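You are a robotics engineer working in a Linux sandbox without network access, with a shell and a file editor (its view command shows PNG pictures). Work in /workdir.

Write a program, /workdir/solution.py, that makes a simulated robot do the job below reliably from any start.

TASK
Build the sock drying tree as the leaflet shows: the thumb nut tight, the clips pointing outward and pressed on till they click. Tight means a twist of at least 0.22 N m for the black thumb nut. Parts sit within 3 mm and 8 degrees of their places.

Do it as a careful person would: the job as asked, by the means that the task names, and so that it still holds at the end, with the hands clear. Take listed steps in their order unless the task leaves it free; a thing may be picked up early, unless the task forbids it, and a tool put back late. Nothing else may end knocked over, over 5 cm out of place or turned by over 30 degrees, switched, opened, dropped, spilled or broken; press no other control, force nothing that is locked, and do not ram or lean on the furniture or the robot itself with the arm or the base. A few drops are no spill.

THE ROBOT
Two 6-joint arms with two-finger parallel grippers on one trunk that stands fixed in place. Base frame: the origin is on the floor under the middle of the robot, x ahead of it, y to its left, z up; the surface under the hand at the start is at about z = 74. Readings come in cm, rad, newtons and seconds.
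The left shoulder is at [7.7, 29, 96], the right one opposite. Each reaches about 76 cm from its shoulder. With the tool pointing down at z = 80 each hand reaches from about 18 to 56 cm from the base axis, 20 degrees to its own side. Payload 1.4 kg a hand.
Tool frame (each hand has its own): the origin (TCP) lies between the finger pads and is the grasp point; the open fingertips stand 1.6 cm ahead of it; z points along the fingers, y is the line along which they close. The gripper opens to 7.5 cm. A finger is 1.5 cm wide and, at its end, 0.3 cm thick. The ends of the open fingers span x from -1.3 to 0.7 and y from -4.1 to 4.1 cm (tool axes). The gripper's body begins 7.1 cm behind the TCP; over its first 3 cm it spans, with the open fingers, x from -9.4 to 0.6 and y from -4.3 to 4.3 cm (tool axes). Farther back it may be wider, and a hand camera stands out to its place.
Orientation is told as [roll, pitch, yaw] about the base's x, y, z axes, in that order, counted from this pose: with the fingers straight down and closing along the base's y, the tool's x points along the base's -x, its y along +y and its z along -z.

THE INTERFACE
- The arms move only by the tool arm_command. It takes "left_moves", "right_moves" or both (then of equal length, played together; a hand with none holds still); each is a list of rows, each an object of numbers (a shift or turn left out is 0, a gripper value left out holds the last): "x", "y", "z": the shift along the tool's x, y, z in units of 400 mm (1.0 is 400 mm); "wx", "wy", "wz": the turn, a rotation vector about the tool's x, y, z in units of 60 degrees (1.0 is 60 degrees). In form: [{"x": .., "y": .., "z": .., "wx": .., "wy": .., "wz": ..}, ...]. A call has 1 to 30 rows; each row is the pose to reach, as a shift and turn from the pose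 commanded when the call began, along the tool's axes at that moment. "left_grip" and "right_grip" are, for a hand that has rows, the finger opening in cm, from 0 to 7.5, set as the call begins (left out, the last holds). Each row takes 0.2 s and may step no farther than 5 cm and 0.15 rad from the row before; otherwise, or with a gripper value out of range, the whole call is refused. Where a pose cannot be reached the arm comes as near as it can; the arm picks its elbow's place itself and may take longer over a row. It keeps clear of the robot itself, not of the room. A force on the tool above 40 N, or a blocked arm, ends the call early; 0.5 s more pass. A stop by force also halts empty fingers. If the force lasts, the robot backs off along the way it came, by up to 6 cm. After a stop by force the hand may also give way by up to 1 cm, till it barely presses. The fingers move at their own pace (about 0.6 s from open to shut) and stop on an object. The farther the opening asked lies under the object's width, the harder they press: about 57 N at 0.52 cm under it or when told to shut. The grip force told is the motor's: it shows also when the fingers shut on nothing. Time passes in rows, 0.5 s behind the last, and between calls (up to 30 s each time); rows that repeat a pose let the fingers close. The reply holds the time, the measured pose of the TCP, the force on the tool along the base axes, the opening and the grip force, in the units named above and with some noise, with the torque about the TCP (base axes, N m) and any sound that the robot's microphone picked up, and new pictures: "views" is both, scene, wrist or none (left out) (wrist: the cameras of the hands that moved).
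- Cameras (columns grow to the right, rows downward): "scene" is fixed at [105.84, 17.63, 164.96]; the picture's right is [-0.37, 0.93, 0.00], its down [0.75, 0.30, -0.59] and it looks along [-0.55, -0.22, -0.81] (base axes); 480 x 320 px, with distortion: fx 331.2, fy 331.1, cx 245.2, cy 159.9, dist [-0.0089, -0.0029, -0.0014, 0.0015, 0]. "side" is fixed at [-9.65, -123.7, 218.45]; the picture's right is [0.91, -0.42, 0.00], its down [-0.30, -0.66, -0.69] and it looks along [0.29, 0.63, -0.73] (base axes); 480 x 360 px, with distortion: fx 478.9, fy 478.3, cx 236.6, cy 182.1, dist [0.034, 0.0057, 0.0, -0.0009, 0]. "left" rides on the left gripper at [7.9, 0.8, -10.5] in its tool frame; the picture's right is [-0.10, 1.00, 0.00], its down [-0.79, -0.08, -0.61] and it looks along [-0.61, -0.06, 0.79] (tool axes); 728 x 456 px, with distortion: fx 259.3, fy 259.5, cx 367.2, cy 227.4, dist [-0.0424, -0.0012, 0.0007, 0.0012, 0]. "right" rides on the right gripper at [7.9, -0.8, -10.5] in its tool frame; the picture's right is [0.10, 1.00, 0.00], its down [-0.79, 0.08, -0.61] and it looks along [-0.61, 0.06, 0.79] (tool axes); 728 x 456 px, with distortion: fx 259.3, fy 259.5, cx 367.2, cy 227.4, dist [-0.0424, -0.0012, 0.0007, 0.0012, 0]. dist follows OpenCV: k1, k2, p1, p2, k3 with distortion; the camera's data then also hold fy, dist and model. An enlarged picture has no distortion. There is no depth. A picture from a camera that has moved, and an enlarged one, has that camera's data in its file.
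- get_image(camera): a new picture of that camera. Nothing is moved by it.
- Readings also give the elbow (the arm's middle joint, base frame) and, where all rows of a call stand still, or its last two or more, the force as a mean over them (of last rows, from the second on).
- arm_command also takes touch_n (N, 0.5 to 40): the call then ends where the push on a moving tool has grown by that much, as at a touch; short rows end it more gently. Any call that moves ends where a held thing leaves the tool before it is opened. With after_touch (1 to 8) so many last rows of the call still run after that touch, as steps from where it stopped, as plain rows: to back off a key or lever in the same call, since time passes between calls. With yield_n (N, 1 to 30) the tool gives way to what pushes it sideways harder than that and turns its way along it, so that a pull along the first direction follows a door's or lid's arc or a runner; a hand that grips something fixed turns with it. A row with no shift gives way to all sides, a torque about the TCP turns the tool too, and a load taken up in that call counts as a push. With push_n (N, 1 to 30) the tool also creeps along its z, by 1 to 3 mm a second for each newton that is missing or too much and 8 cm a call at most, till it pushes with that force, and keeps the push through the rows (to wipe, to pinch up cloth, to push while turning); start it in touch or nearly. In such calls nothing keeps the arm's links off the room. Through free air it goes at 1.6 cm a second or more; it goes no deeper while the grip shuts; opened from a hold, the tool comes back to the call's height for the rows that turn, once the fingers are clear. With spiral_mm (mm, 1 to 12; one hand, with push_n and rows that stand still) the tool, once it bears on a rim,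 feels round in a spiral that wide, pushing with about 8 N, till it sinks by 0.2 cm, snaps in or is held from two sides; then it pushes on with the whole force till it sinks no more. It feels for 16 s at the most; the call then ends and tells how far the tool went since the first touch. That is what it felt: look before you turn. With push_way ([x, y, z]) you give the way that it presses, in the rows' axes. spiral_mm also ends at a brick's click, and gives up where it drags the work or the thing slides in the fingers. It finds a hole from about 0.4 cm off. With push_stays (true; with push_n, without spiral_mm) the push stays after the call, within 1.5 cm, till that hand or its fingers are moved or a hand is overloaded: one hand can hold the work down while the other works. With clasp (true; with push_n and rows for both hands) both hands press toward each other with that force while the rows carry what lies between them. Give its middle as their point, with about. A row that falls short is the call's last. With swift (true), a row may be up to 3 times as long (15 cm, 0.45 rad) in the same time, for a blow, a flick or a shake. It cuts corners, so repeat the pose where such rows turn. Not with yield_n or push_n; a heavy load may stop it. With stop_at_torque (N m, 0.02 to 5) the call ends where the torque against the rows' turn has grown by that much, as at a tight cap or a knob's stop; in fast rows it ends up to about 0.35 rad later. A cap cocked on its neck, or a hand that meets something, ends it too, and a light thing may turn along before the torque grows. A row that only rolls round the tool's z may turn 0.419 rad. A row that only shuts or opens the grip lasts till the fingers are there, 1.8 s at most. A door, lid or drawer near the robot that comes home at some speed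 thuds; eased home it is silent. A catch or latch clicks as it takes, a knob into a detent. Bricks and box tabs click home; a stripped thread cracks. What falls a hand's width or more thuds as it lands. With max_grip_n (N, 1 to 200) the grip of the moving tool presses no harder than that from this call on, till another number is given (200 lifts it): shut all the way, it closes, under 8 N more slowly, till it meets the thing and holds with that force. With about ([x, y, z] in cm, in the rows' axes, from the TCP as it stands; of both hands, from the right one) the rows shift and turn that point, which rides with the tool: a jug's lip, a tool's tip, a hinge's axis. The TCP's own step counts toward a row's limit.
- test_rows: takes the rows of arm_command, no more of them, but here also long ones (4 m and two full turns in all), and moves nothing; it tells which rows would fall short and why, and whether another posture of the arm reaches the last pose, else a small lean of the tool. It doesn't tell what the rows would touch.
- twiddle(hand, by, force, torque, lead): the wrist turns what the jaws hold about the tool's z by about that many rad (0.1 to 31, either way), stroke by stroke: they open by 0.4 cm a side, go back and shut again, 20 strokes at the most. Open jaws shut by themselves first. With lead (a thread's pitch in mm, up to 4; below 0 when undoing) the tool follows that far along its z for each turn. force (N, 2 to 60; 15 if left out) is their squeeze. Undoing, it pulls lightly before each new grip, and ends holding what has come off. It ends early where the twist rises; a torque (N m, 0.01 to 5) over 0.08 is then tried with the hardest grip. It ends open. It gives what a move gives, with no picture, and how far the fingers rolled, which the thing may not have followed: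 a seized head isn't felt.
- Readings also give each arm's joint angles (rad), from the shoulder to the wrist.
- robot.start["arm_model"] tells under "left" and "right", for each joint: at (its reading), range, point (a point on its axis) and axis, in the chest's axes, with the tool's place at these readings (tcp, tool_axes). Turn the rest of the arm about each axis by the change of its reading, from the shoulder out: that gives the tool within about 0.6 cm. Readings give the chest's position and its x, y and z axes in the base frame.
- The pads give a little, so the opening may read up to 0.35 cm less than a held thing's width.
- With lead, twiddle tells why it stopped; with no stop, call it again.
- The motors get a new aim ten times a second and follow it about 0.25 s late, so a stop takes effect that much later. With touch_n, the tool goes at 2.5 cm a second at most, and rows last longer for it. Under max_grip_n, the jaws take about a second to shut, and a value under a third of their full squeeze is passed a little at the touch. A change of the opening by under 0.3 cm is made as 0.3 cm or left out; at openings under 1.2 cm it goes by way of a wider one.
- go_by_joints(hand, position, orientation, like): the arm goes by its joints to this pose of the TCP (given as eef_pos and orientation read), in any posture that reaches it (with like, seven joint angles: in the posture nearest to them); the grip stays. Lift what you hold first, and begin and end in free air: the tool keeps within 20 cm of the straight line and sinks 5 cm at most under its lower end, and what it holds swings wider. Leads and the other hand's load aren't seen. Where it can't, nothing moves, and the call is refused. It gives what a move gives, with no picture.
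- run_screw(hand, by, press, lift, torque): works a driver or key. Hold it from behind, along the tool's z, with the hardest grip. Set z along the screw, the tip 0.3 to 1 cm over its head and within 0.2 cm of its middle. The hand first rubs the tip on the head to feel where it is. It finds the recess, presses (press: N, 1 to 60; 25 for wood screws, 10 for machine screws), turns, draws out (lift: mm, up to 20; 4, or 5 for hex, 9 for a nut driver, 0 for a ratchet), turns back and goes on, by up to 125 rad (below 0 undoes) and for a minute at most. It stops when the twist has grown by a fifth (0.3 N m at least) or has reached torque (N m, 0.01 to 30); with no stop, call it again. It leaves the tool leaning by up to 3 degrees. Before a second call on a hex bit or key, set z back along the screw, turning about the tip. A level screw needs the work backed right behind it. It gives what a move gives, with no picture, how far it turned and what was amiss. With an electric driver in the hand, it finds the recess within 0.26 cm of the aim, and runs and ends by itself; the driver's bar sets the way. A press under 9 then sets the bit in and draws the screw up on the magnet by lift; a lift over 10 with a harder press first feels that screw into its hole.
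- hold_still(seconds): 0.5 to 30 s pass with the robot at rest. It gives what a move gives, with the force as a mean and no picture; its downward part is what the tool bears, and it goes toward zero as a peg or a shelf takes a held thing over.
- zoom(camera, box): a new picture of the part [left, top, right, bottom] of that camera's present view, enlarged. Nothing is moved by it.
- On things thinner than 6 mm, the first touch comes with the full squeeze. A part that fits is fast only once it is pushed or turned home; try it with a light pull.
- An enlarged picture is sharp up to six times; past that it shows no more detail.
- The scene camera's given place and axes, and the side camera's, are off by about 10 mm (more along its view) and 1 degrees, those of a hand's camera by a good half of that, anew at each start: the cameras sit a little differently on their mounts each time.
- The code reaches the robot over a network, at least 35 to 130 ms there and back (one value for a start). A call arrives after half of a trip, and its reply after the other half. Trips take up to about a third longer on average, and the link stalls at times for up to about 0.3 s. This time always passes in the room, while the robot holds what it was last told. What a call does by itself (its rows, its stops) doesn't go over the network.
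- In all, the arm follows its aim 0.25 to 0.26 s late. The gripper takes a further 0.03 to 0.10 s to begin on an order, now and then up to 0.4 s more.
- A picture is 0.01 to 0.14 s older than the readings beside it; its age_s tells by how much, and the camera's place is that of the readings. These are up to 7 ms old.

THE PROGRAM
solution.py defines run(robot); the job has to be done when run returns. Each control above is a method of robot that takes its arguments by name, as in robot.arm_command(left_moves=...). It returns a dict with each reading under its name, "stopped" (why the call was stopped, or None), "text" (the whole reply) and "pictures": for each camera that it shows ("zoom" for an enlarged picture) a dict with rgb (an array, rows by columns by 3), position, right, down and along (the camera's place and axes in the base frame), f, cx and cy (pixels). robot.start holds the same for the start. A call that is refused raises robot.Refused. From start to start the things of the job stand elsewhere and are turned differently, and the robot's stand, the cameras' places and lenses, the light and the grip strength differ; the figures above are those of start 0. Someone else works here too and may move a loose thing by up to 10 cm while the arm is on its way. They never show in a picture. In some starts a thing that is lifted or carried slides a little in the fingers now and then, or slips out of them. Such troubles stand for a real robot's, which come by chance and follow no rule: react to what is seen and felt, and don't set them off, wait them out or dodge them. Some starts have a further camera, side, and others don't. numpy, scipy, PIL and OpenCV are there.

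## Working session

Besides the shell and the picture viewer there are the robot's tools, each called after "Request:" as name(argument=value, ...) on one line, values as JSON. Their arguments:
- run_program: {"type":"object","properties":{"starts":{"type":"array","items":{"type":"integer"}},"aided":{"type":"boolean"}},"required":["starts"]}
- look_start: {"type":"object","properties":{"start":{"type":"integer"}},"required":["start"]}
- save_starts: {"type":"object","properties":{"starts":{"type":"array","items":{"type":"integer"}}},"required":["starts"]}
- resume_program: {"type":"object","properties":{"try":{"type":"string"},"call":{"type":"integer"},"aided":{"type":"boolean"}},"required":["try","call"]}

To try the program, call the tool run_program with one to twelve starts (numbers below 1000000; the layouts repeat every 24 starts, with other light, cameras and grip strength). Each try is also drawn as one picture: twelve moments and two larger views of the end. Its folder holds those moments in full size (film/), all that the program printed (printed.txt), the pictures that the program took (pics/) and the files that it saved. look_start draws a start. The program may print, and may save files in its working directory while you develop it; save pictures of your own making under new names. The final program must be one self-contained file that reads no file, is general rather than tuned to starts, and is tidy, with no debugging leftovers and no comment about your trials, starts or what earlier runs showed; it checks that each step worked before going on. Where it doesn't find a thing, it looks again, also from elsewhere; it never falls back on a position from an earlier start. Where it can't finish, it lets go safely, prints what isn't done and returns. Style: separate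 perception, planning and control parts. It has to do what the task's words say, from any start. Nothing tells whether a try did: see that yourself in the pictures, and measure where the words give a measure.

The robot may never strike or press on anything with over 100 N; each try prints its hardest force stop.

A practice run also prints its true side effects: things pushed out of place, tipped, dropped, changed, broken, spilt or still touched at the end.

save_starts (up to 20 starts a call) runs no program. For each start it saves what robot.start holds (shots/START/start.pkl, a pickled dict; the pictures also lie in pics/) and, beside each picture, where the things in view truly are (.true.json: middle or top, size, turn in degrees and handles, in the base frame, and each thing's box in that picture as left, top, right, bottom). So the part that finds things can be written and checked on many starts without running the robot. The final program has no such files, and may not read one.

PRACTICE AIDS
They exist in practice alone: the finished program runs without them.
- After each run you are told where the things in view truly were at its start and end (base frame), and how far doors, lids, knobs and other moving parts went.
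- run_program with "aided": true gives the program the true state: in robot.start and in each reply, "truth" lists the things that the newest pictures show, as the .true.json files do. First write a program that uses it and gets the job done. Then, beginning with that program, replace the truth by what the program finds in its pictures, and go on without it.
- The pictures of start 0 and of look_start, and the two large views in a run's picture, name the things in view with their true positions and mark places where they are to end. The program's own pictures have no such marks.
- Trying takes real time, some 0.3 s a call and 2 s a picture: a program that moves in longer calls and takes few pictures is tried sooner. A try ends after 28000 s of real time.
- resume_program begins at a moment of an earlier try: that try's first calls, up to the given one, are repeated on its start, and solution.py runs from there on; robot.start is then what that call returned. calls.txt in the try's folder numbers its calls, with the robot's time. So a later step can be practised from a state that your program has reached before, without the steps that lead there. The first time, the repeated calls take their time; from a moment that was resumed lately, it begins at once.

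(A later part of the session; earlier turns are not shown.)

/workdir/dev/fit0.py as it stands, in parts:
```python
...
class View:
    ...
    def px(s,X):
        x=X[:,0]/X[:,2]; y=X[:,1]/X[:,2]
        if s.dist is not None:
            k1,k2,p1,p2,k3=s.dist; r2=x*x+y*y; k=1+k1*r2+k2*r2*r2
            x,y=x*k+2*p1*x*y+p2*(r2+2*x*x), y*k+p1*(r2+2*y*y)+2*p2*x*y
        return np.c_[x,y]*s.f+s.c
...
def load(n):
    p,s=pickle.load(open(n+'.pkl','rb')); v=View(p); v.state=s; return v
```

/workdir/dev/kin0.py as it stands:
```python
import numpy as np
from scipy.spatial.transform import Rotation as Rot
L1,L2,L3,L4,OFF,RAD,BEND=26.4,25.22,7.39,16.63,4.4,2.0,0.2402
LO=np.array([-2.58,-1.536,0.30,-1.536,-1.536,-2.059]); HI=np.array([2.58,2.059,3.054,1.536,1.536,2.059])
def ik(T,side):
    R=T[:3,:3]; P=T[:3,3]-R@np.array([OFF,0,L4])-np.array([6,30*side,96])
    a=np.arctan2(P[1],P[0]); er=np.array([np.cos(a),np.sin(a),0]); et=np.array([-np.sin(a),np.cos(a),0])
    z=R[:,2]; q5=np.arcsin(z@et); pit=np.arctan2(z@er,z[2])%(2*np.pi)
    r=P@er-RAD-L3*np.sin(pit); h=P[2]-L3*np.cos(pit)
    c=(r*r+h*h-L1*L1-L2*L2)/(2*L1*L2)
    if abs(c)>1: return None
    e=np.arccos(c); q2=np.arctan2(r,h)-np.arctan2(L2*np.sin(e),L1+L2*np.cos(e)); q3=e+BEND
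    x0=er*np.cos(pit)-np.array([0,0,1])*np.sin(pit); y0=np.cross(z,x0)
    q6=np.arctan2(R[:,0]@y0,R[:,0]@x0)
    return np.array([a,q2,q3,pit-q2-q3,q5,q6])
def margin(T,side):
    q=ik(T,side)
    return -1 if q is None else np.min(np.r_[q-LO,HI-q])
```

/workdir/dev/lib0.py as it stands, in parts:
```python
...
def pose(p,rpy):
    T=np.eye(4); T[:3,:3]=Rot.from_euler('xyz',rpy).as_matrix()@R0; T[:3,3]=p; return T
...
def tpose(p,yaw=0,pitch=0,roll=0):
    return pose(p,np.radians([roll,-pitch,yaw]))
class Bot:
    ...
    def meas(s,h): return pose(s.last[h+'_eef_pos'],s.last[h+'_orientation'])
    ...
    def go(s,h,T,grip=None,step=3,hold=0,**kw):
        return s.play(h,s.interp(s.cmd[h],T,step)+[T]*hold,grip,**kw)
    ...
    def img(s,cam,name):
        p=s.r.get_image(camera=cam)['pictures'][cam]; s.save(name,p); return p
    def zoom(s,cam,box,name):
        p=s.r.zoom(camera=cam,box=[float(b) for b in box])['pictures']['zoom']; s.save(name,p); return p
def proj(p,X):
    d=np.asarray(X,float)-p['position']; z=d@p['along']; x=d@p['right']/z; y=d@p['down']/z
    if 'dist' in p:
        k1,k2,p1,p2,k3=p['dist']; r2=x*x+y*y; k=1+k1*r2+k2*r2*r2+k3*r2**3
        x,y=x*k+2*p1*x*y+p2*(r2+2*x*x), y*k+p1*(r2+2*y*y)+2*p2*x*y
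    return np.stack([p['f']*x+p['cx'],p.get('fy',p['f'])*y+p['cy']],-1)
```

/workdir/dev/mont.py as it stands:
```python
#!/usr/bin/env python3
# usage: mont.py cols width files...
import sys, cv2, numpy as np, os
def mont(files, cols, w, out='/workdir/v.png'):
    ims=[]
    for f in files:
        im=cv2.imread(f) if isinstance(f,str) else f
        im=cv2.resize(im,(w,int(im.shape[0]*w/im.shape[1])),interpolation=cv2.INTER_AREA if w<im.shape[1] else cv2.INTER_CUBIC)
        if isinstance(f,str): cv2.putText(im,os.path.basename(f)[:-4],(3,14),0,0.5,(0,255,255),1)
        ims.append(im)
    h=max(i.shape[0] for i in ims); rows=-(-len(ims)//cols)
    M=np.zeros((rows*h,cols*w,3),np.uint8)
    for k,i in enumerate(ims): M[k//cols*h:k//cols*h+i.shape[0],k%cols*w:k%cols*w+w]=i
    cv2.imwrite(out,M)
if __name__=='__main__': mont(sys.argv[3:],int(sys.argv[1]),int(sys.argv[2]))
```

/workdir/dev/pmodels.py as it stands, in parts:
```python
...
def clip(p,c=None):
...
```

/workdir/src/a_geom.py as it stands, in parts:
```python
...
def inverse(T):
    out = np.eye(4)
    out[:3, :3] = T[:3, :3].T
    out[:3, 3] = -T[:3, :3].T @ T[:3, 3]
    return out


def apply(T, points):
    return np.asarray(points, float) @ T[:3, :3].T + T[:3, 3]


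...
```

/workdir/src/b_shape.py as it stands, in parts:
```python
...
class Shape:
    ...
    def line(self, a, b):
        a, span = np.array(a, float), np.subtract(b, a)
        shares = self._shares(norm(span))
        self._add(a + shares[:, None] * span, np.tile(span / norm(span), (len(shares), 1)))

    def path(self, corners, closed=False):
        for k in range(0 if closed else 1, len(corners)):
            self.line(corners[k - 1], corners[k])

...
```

```bash
cd /workdir; cat > solution.py <<'EOF'
import sys; sys.path.insert(0,'/workdir/dev')
from lib0 import *
from kin0 import *
def run(robot):
    b=Bot(robot)
    def campose(h):
        p=robot.start['pictures'][h]; C0=np.eye(4); C0[:3,:3]=np.c_[p['right'],p['down'],p['along']]; C0[:3,3]=p['position']
        C=b.meas(h)@np.linalg.inv(pose(robot.start[h+'_eef_pos'],robot.start[h+'_orientation']))@C0
        return dict(p,right=C[:3,0],down=C[:3,1],along=C[:3,2],position=C[:3,3])
    def z(h,name,X,rad):
        p=campose(h); u=proj(p,X); d=(np.array(X)-p['position'])@p['along']; s=max(rad/d*p['f'],38)
        b.zoom(h,[max(0,u[0]-s*1.6),max(0,u[1]-s),min(728,u[0]+s*1.6),min(456,u[1]+s)],name)
    def view(h,name,X,rad,yaw,tilt,off,roll=0):
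        sd=1 if h=='left' else -1
        T=tpose([0,0,0],yaw,tilt,roll); T[:3,3]=np.array(X)-T[:3,:3]@np.array(off)
        m=margin(T,sd)
        if m<0.02 or T[2,3]<78: print(name,'unreachable',m,T[:3,3]); return
        b.go(h,T,step=4); z(h,name,X,rad)
    b.go('left',tpose([32,14,90],-85,30),grip=7.5)
    for nm,yaw,g in (('side',5,7.5),('frontA',95,7.5),('frontB',95,1.2),('obl',50,1.2),('back',-80,1.2)):
        b.go('right',tpose([33,-20,90],yaw,0),grip=g,hold=3)
        z('left',nm,(b.meas('right')@[-2,0,-9,1])[:3],15)
        z('left',nm+'_tip',(b.meas('right')@[-1,0,-2,1])[:3],5)
    b.img('left','beam')
    b.go('left',tpose([30,35,96]))
    b.go('right',tpose([33,-25,99],30,10),grip=7.5)
    S=np.array([45,-7,74.])
    k=0
    for yaw,tilt,off in [(30,20,(3,0,12)),(30,45,(0,0,14)),(70,35,(0,0,14)),(0,30,(0,0,14)),(40,5,(6,0,11))]:
        view('right','stand%d'%k,S+[0,0,12],15,yaw,tilt,off); z('right','top%d'%k,S+[0,0,15],4); k+=1
    view('right','standlow',S+[0,0,9],14,30,48,(-3,0,14))
    k=0
    for yaw,tilt,off in [(0,20,(2,0,7)),(0,0,(5,0,5)),(0,42,(0,0,6)),(-50,25,(1,0,6))]:
        view('right','nut%d'%k,[47,-32,75],3,yaw,tilt,off); k+=1
EOF
```

```text
(no output)
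```

Request:
run_program(starts=[0])

```text
start 0: the program ran to its end; ended at 46 s after 42 calls; force stops 0; side effects: none; picture: runs/010_start0/film.png
truly, at the start (base frame, cm): drying tree stand middle [45.0, -7.0, 83.1], turned -90.0 degrees; drip collar middle [51.2, -53.8, 75.5], turned -176.0 degrees; yellow hub middle [39.9, 33.2, 76.1], turned -117.0 degrees; green arm middle [30.8, -4.1, 74.7], turned 66.0 degrees; green arm middle [41.1, 4.9, 74.7], turned 12.0 degrees; green arm middle [52.6, 18.7, 74.7], turned -106.0 degrees; green arm middle [67.5, 37.4, 74.7], turned -11.0 degrees; green arm middle [30.8, 13.9, 74.7], turned -54.0 degrees; green arm middle [63.2, 15.4, 74.7], turned 98.0 degrees; blue clamp collar middle [59.6, 29.8, 75.2], turned 164.0 degrees; orange sock clip middle [34.7, -23.9, 74.6], turned -8.0 degrees; orange sock clip middle [54.8, 8.5, 74.6], turned 67.0 degrees; orange sock clip middle [49.5, -24.5, 74.6], turned 10.0 degrees; orange sock clip middle [56.0, -18.6, 74.6], turned -17.0 degrees; orange sock clip middle [62.3, -43.8, 74.6], turned -9.0 degrees; orange sock clip middle [63.1, -15.4, 74.6], turned 75.0 degrees
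truly, at the end (base frame, cm): drying tree stand middle [45.0, -7.0, 83.1], turned -90.0 degrees; drip collar middle [51.2, -53.8, 75.5], turned -176.0 degrees; yellow hub middle [39.9, 33.2, 76.1], turned -117.0 degrees; green arm middle [30.8, -4.1, 74.7], turned 66.0 degrees; green arm middle [41.1, 4.9, 74.7], turned 12.0 degrees; green arm middle [52.6, 18.7, 74.7], turned -106.0 degrees; green arm middle [67.5, 37.4, 74.7], turned -11.0 degrees; green arm middle [30.8, 13.9, 74.7], turned -54.0 degrees; green arm middle [63.2, 15.4, 74.7], turned 98.0 degrees; blue clamp collar middle [59.6, 29.8, 75.2], turned 164.0 degrees; orange sock clip middle [34.7, -23.9, 74.6], turned -8.0 degrees; orange sock clip middle [54.8, 8.5, 74.6], turned 67.0 degrees; orange sock clip middle [49.5, -24.5, 74.6], turned 10.0 degrees; orange sock clip middle [56.0, -18.6, 74.6], turned -17.0 degrees; orange sock clip middle [62.3, -43.8, 74.6], turned -9.0 degrees; orange sock clip middle [63.1, -15.4, 74.6], turned 75.0 degrees
stand4 unreachable -1 [48.84435958 -3.77419929 97.48107614]
```

```bash
cd /workdir/dev; cat > t_grip.py <<'EOF'
from fit0 import *
from mont import mont
import lib0
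D='/workdir/runs/010_start0/'
def grid(n,plane,off,S=1.2):
    v=load(D+n); s=v.state
    st=pickle.load(open(D+n+'.pkl','rb'))[1]
    G=lib0.pose(st['right_eef_pos'],st['right_orientation'])
    T=inverse(v.T)@G
    a,b=np.meshgrid(np.arange(-13,13,.04),np.arange(-17,4,.04))
    P=np.stack([a,a*0+off,b] if plane=='xz' else [a*0+off,a,b],-1).reshape(-1,3)
    u=v.px(apply(T,P)).reshape(*a.shape,2).astype(np.float32)
    im=cv2.remap(np.clip((v.rgb[:,:,::-1]/255.)**.6*255,0,255).astype(np.uint8),u[...,0],u[...,1],cv2.INTER_CUBIC)
    for x in range(-12,13,2): cv2.line(im,(int((x+13)/.04),0),(int((x+13)/.04),600),(0,255,255) if x==0 else (160,120,0),1); cv2.putText(im,str(x),(int((x+13)/.04),12),0,.4,(0,255,255))
    for x in range(-16,4,2): cv2.line(im,(0,int((x+17)/.04)),(700,int((x+17)/.04)),(0,255,255) if x==0 else (160,120,0),1); cv2.putText(im,str(x),(0,int((x+17)/.04)),0,.4,(0,255,255))
    return im
mont([grid('side','xz',3.75),grid('frontA','yz',0),grid('frontB','yz',0),grid('back','yz',-4.4),D+'side_tip.png',D+'frontB_tip.png'],3,650)
EOF
python3 t_grip.py; cd ../runs/010_start0; cp ../../v.png ../../v2.png; ../../dev/mont.py 3 600 beam.png standlow.png top{0,1,2}.png nut{0,1,2}.png obl.png
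```

```text
(no output)
```

View /workdir/v2.png

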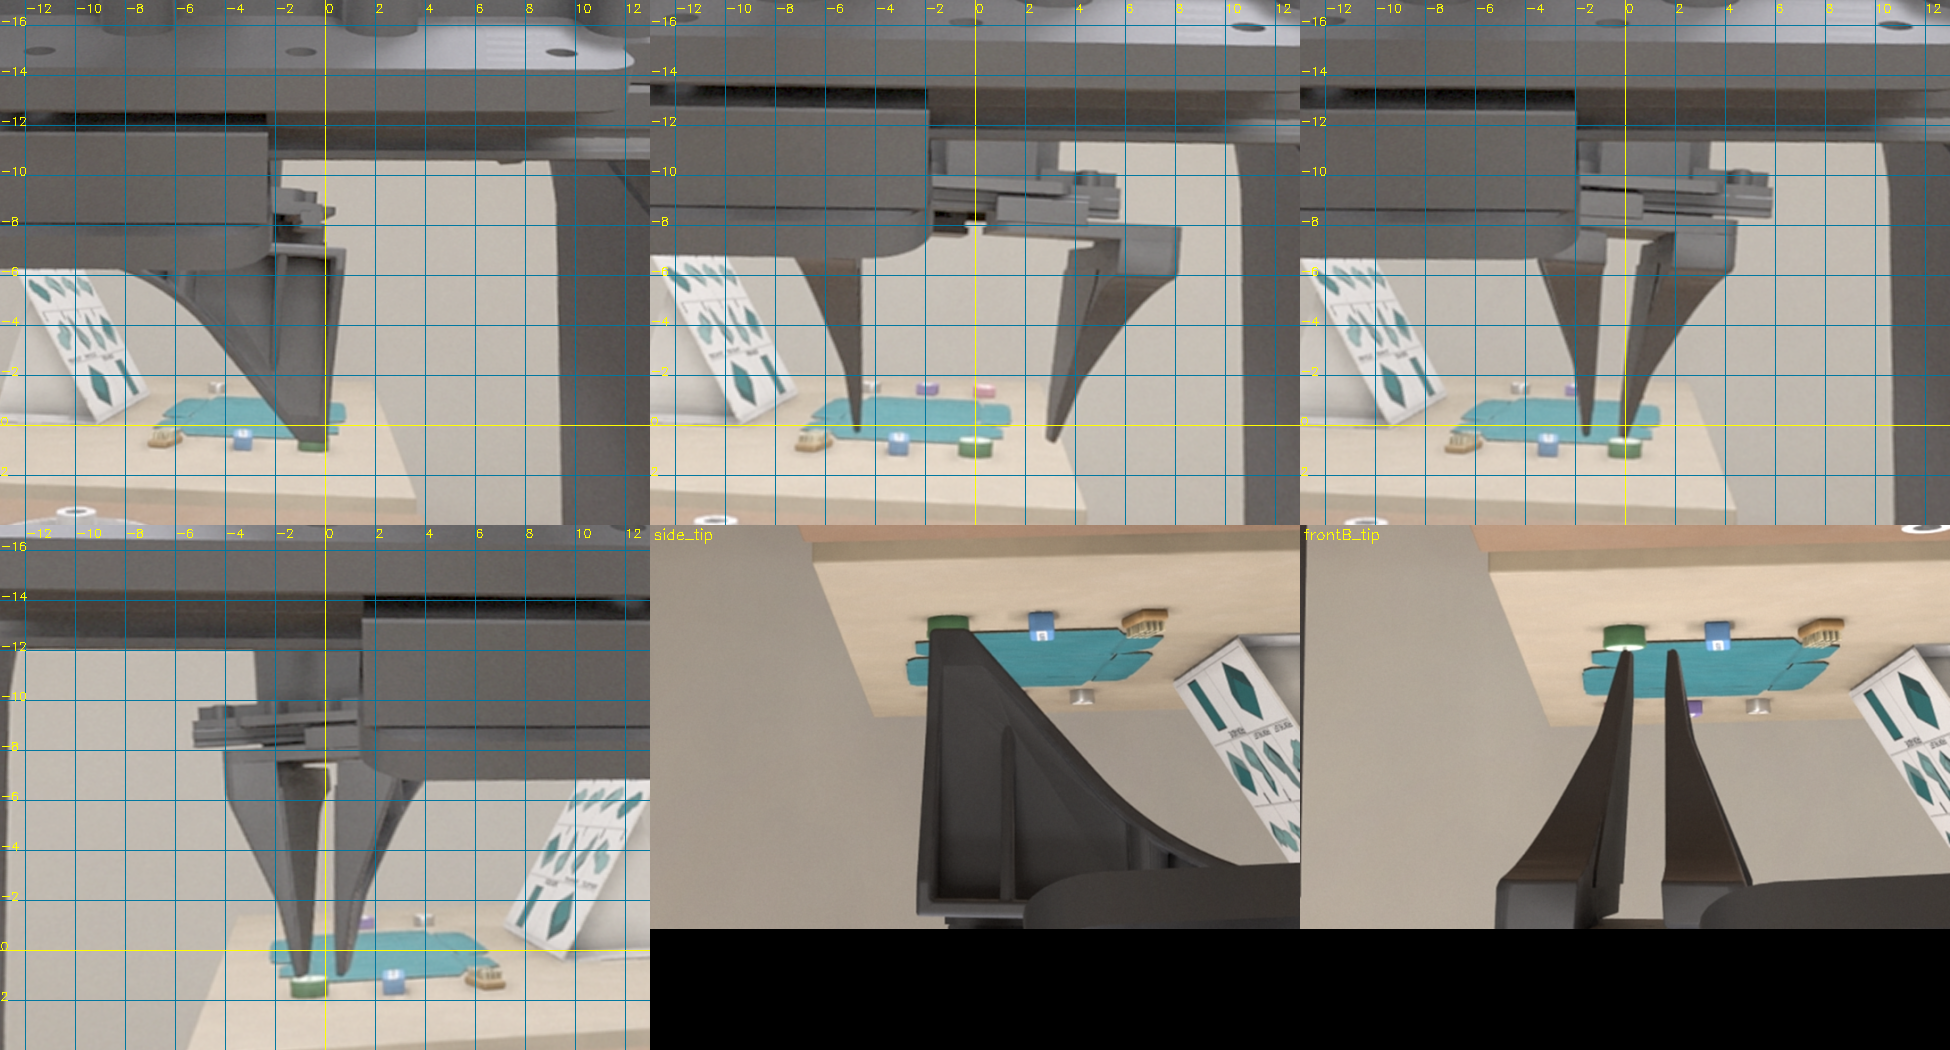

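View /workdir/v.png

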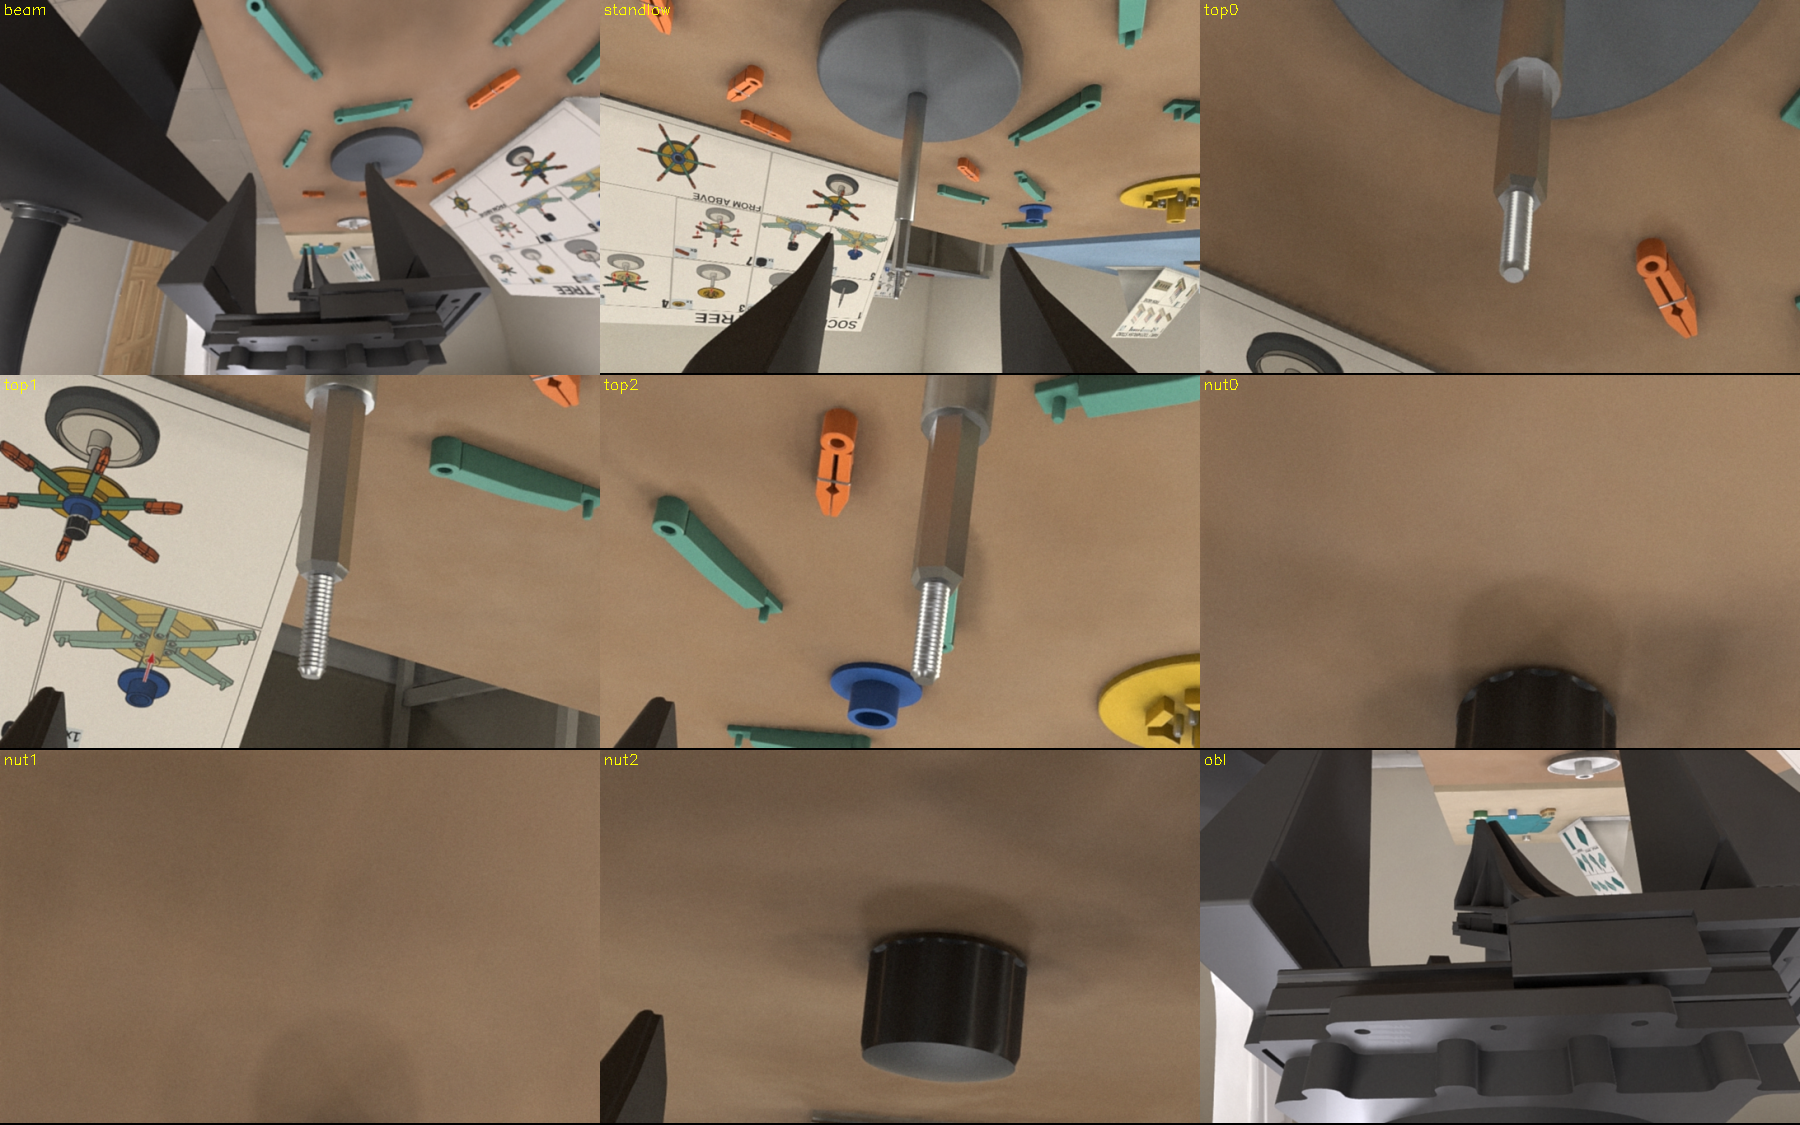

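```bash
cd /workdir/dev; python3 - <<'EOF'
import pickle,numpy as np,lib0
from kin0 import *
np.set_printoptions(precision=1,suppress=True,linewidth=160)
L=pickle.load(open('../runs/005_start0/log.pkl','rb')); q0=None
for h,C,s in L[:50]:
    qc=ik(C,1); qm=ik(lib0.pose(s['left_eef_pos'],s['left_orientation']),1)
    if q0 is not None: print(' '.join('%5.1f'%x for x in (qm-q0)*1e3),'|',' '.join('%5.1f'%x for x in (qc-qm)*1e3))
    q0=qm
EOF
```

```text
 -0.6   0.1   0.3  -0.4   1.0  -0.6 |   3.4  -0.0  -6.6  -0.4   2.0   1.4
  0.4  -0.0   0.0   0.0   0.0   0.4 |   3.0   7.4 -14.7   0.3   2.0   1.0
 -0.7   4.0  -9.4   0.4   0.0  -0.7 |   3.7  10.8 -13.5   0.7   2.0   1.7
  0.7   7.5  -9.8   0.3   0.0   0.7 |   3.0  10.8 -11.9   1.2   2.0   1.0
  0.4   8.6  -9.5  -1.1   0.0   0.4 |   2.6   9.6 -10.7   3.2   2.0   0.6
  0.4   6.5  -6.4  -0.1  -0.0   0.4 |   2.2  10.5 -12.6   4.2   2.0   0.2
 -1.0   8.4  -9.9   1.4   0.0  -1.0 |   3.2   9.4 -11.1   3.7   2.0   1.2
  1.0   4.2  -4.6  -1.5  -0.0   1.0 |   2.2  12.7 -14.9   6.3   2.0   0.2
 -0.3   0.3  -0.7   0.4   0.0  -0.3 |   2.5   5.0  -5.8   4.8   2.0   0.5
  0.3  -1.0   0.6  -0.5  -0.0   0.3 |   2.2  -1.4   2.0   4.3   2.0   0.2
 -0.4  -0.2   4.4   2.9  -0.0  -0.4 |   2.6  -8.5   6.0   0.6   2.0   0.6
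  0.3  -6.0   8.4  -0.4   0.0   0.3 |   2.2 -10.0   5.9   0.1   2.0   0.2
 -0.7  -8.5  10.5  -1.0  -0.0  -0.7 |   2.9  -8.9   3.6   0.3   2.0   0.9
  0.3  -5.9   6.6  -0.7   0.0   0.3 |   2.6 -10.4   5.2   0.2   2.0   0.6
  0.7  -7.2   7.2   0.1   0.0   0.7 |   1.9 -10.6   6.2  -0.6   2.0  -0.1
  0.7  -9.9   8.4   1.5   0.0   0.7 |   1.3  -8.2   5.9  -2.7   2.0  -0.7
  5.3  -0.3   0.7  -0.4   0.0   5.3 |   3.0  -7.9   5.2  -2.3   2.0   1.0
  5.3   0.1   0.3  -0.4   0.0   5.3 |   4.8  -7.9   4.8  -1.9   1.9   2.8
  7.0  -1.1   0.8   0.3   0.0   5.0 |   4.9  -6.7   3.9  -2.2   1.9   4.9
  9.5   0.3   3.4  -1.6   0.1  11.5 |   2.4  -6.8   0.3  -0.6   1.8   0.4
  7.7   0.8  -0.1  -0.7   0.0   5.7 |   1.8  -7.3   0.1   0.2   1.8   1.8
  7.1  -0.2  -0.2   0.4   0.1   9.1 |   1.7  -6.9   0.0  -0.2   1.7  -0.3
  4.5  -0.3  -0.1   0.4   0.0   2.5 |   4.2  -6.2  -0.2  -0.6   1.7   4.2
  7.0   0.2   0.6  -0.8   0.0   7.0 |   4.2  -6.0  -1.3   0.2   1.6   4.2
 -2.1   0.4   0.0  -0.4  -0.0  -0.1 |  -0.7  -6.8  -0.9   0.6   1.6  -2.7
 -3.1  -0.8  -0.3   1.2  -0.0  -3.1 |  -4.6  -6.3  -0.2  -0.6   1.7  -6.6
 -7.7   1.2  -0.9  -0.3  -0.0  -5.7 |  -3.9  -7.8   1.1  -0.3   1.7  -7.9
 -7.3  -0.8   0.4   0.3  -0.1  -7.3 |  -3.6  -7.3   0.9  -0.7   1.7  -7.6
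 -6.7   0.2  -0.2   0.0  -0.0  -6.7 |  -4.0  -7.7   1.3  -0.7   1.8  -8.0
 -8.1  -0.1   0.5  -0.4  -0.1  -8.1 |  -2.9  -7.7   0.9  -0.3   1.9  -6.9
 -3.9   0.0   0.4  -0.4  -0.0  -3.9 |  -6.1  -7.8   0.7   0.1   1.9 -10.1
 -7.4  -0.7  -0.4   1.2  -0.1  -7.4 |  -5.8  -7.1   1.1  -1.0   1.9  -9.8
  0.7  -0.5   0.5   2.0   0.0   0.7 |  -6.5  -8.6  -5.5   5.0   1.9 -10.5
 -2.8  -1.1  -0.3   6.4   0.0  -2.8 |  -3.7  -9.3 -11.4   6.7   1.9  -7.7
 -0.7  -1.2  -5.3   6.5  -0.0  -0.7 |  -3.0  -9.8 -12.4   8.2   1.9  -7.0
  0.3   0.6  -9.3   8.6   0.0   0.3 |  -3.3 -12.2  -9.4   7.6   1.9  -7.3
 -1.0  -7.2  -6.8  12.1  -0.0  -1.0 |  -2.3  -6.6  -8.9   3.5   1.9  -6.3
 -0.4   0.1  -2.9   4.9   0.0  -0.4 |  -1.9  -8.2 -12.4   6.6   1.9  -5.9
 -0.0   0.2 -10.3  10.2  -0.0  -0.0 |  -1.9  -9.9  -8.6   4.5   1.9  -5.9
  1.8  -0.4  -5.3   5.7   0.0   1.8 |  -3.7 -11.0  -9.8   6.8   1.9  -7.7
 -0.2  -1.0  -0.5  -0.5  -0.0  -1.2 |  -3.5  -8.6  -2.7  -0.7   1.9  -6.5
 -1.6  -0.4   1.3  -4.9  -0.0  -0.6 |  -1.9  -6.6   2.4  -3.8   2.0  -5.9
  1.1  -1.6   8.5 -11.9  -0.0   1.1 |  -3.0  -3.4   0.3   0.1   2.0  -7.0
 -2.1   2.8   3.5  -6.3  -0.0  -2.1 |  -0.9  -4.6   3.1  -1.6   2.0  -4.9
  2.4  -2.1   4.6  -7.5  -0.0   0.4 |  -3.3  -0.7   4.8  -2.1   2.0  -5.3
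 -1.0   0.7  10.1  -6.8   0.0   1.0 |  -2.3   0.3   0.9  -3.3   2.0  -6.3
  0.7   0.0   2.6  -8.6  -0.0  -1.3 |  -3.0   2.1   4.5  -2.7   2.0  -5.0
 -1.4   0.4   3.8  -5.3  -0.0   0.6 |  -1.6   3.6   6.8  -5.4   2.0  -5.6
 90.8 226.5  64.7 -298.2   0.9  88.8 |   2.8  10.4   3.9  -2.3   1.1   0.9
```

```bash
cd /workdir; ls; ls dev src runs; cat src/a_geom.py; cat src/b_shape.py
```

```text
dev
m0.png
m1.png
pics
runs
shots
solution.py
src
start0
v.png
v2.png
dev:
__pycache__
err.pkl
fit0.py
hubfit.pkl
kin0.py
lib0.py
mont.py
pmodels.py
t_err.py
t_err2.py
t_grip.py
t_hub.py
t_parts.py

runs:
003_start8
004_start8
005_start0
006_start0
007_start0
007_start21
007_start6
008_start0
009_start0
010_start0

src:
a_geom.py
b_shape.py
import math
from dataclasses import dataclass, field

import cv2
import numpy as np
from scipy.spatial import ConvexHull
from scipy.spatial.transform import Rotation

# ======================================================================================
# Geometry. Lengths are in cm, angles in rad, poses are 4 x 4 matrices.
# ======================================================================================

DEG = math.pi / 180
UP = np.array([0.0, 0.0, 1.0])


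def pose(position=(0, 0, 0), turn=(0, 0, 0)):
    """A pose from a position and a rotation vector."""
    T = np.eye(4)
    T[:3, :3] = cv2.Rodrigues(np.array(turn, float))[0]
    T[:3, 3] = position
    return T


def upright(position, yaw=0.0):
    return pose(position, (0, 0, yaw))


def inverse(T):
    out = np.eye(4)
    out[:3, :3] = T[:3, :3].T
    out[:3, 3] = -T[:3, :3].T @ T[:3, 3]
    return out


def apply(T, points):
    return np.asarray(points, float) @ T[:3, :3].T + T[:3, 3]


def shifted(T, shift):
    out = T.copy()
    out[:3, 3] += shift
    return out


def turn_of(T):
    return Rotation.from_matrix(T[:3, :3]).as_rotvec()


def between(A, B):
    """Shift and turn, along the parent's axes, that lead from pose A to pose B."""
    return np.r_[B[:3, 3] - A[:3, 3], turn_of(B[:3, :3] @ A[:3, :3].T)]


def nudged(T, step):
    """The pose after a shift and a turn about its own origin, along the parent's axes."""
    out = pose(T[:3, 3] + step[:3], step[3:])
    out[:3, :3] = out[:3, :3] @ T[:3, :3]
    return out


def yaw_of(T):
    return math.atan2(T[1, 0] - T[0, 1], T[0, 0] + T[1, 1])


def tilt_of(T):
    return math.acos(min(1.0, max(-1.0, T[2, 2])))


def wrap(angle, period=2 * math.pi):
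    return (angle + period / 2) % period - period / 2


def heading(angle):
    return np.array([math.cos(angle), math.sin(angle), 0.0])


def norm(v):
    return float(np.linalg.norm(v))


# ======================================================================================
# Shapes: the edges that a camera sees of a thing, and the solids that hide what is behind
# ======================================================================================

class Shape:
    def __init__(self, colour, spacing):
        self.colour, self.spacing = colour, spacing
        self.points, self.tangents = np.zeros((0, 3)), np.zeros((0, 3))
        self.flanks = np.zeros((0, 5))      # x, y, z, radius, slope: outlines of round faces
        self.cylinders = np.zeros((0, 5))   # x, y, radius, bottom, top
        self.hulls = []                     # face equations of convex solids

    def _add(self, points, tangents):
        self.points = np.vstack([self.points, points])
        self.tangents = np.vstack([self.tangents, tangents])

    def _shares(self, length, least=1):
        count = max(least, round(length / self.spacing))
        return (np.arange(count) + 0.5) / count

    def line(self, a, b):
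        a, span = np.array(a, float), np.subtract(b, a)
        shares = self._shares(norm(span))
        self._add(a + shares[:, None] * span, np.tile(span / norm(span), (len(shares), 1)))

    def path(self, corners, closed=False):
        for k in range(0 if closed else 1, len(corners)):
            self.line(corners[k - 1], corners[k])

    def ring(self, radius, z, at=(0, 0), span=(0, 2 * math.pi)):
        width = span[1] - span[0]
        angle = span[0] + width * self._shares(radius * width, 10)
        c, s, zero = np.cos(angle), np.sin(angle), np.zeros_like(angle)
        self._add(np.c_[at[0] + radius * c, at[1] + radius * s, z + zero], np.c_[-s, c, zero])

    def flank(self, radius, z0, z1, at=(0, 0), top_radius=None):
        slope = 0.0 if top_radius is None else (top_radius - radius) / (z1 - z0)
        rows = [(*at, z0 + h, radius + slope * h, slope) for h in self._shares(z1 - z0) * (z1 - z0)]
        self.flanks = np.vstack([self.flanks, rows])

    def cylinder(self, radius, z0, z1, at=(0, 0)):
        self.cylinders = np.vstack([self.cylinders, (*at, radius, z0, z1)])

    def rod(self, radius, z0, z1, at=(0, 0)):
        self.flank(radius, z0, z1, at)
        self.cylinder(radius, z0, z1, at)

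    def hull(self, corners):
        self.hulls.append(np.unique(ConvexHull(corners).equations.round(6), axis=0))

    def prism(self, outline, z0, z1):
        self.hull([(x, y, z) for x, y in outline for z in (z0, z1)])

    def edges(self, eye):
        """Points and tangents of all edges and outlines for a camera at `eye`."""
        x, y, z, radius, slope = self.flanks.T
        away = np.hypot(eye[0] - x, eye[1] - y) + 1e-9
        spread = np.arccos(np.clip((radius + slope * (eye[2] - z)) / away, -1, 1))
        points, tangents = [self.points], [self.tangents]
        for side in (1, -1):
            angle = np.arctan2(eye[1] - y, eye[0] - x) + side * spread
            c, s = np.cos(angle), np.sin(angle)
            points.append(np.c_[x + radius * c, y + radius * s, z])
            tangents.append(np.c_[slope * c, slope * s, np.ones_like(c)])
        return np.vstack(points), np.vstack(tangents)

    def first_hit(self, eye, targets, grow=0.0):
        """For each ray from `eye` through a target (at 1), where it enters the shape."""
        rays = targets - eye
        rays = np.where(np.abs(rays) < 1e-9, 1e-9, rays)
        first = np.full(len(rays), np.inf)
        for x, y, radius, z0, z1 in self.cylinders:
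            offset = eye[:2] - (x, y)
            a, b = (rays[:, :2] ** 2).sum(1), rays[:, :2] @ offset
            square = b * b - a * (offset @ offset - (radius + grow) ** 2)
            root = np.sqrt(np.maximum(square, 0))
            t0, t1 = (z0 - grow - eye[2]) / rays[:, 2], (z1 + grow - eye[2]) / rays[:, 2]
            enter = np.maximum((-b - root) / a, np.minimum(t0, t1))
            leave = np.minimum((-b + root) / a, np.maximum(t0, t1))
            first = np.where((square > 0) & (enter < leave) & (leave > 0), np.minimum(first, enter), first)
        for faces in self.hulls:
            rate = rays @ faces[:, :3].T
            t = -(faces[:, :3] @ eye + faces[:, 3] - grow) / np.where(rate == 0, 1e-12, rate)
            enter = np.where(rate < 0, t, -np.inf).max(1)
            leave = np.where(rate >= 0, t, np.inf).min(1)
            first = np.where((enter < leave) & (leave > 0), np.minimum(first, enter), first)
        return first


def hexagon(across_flats, z):
    return [across_flats / math.sqrt(3) * heading((30 + 60 * k) * DEG) + z * UP for k in range(6)]
```

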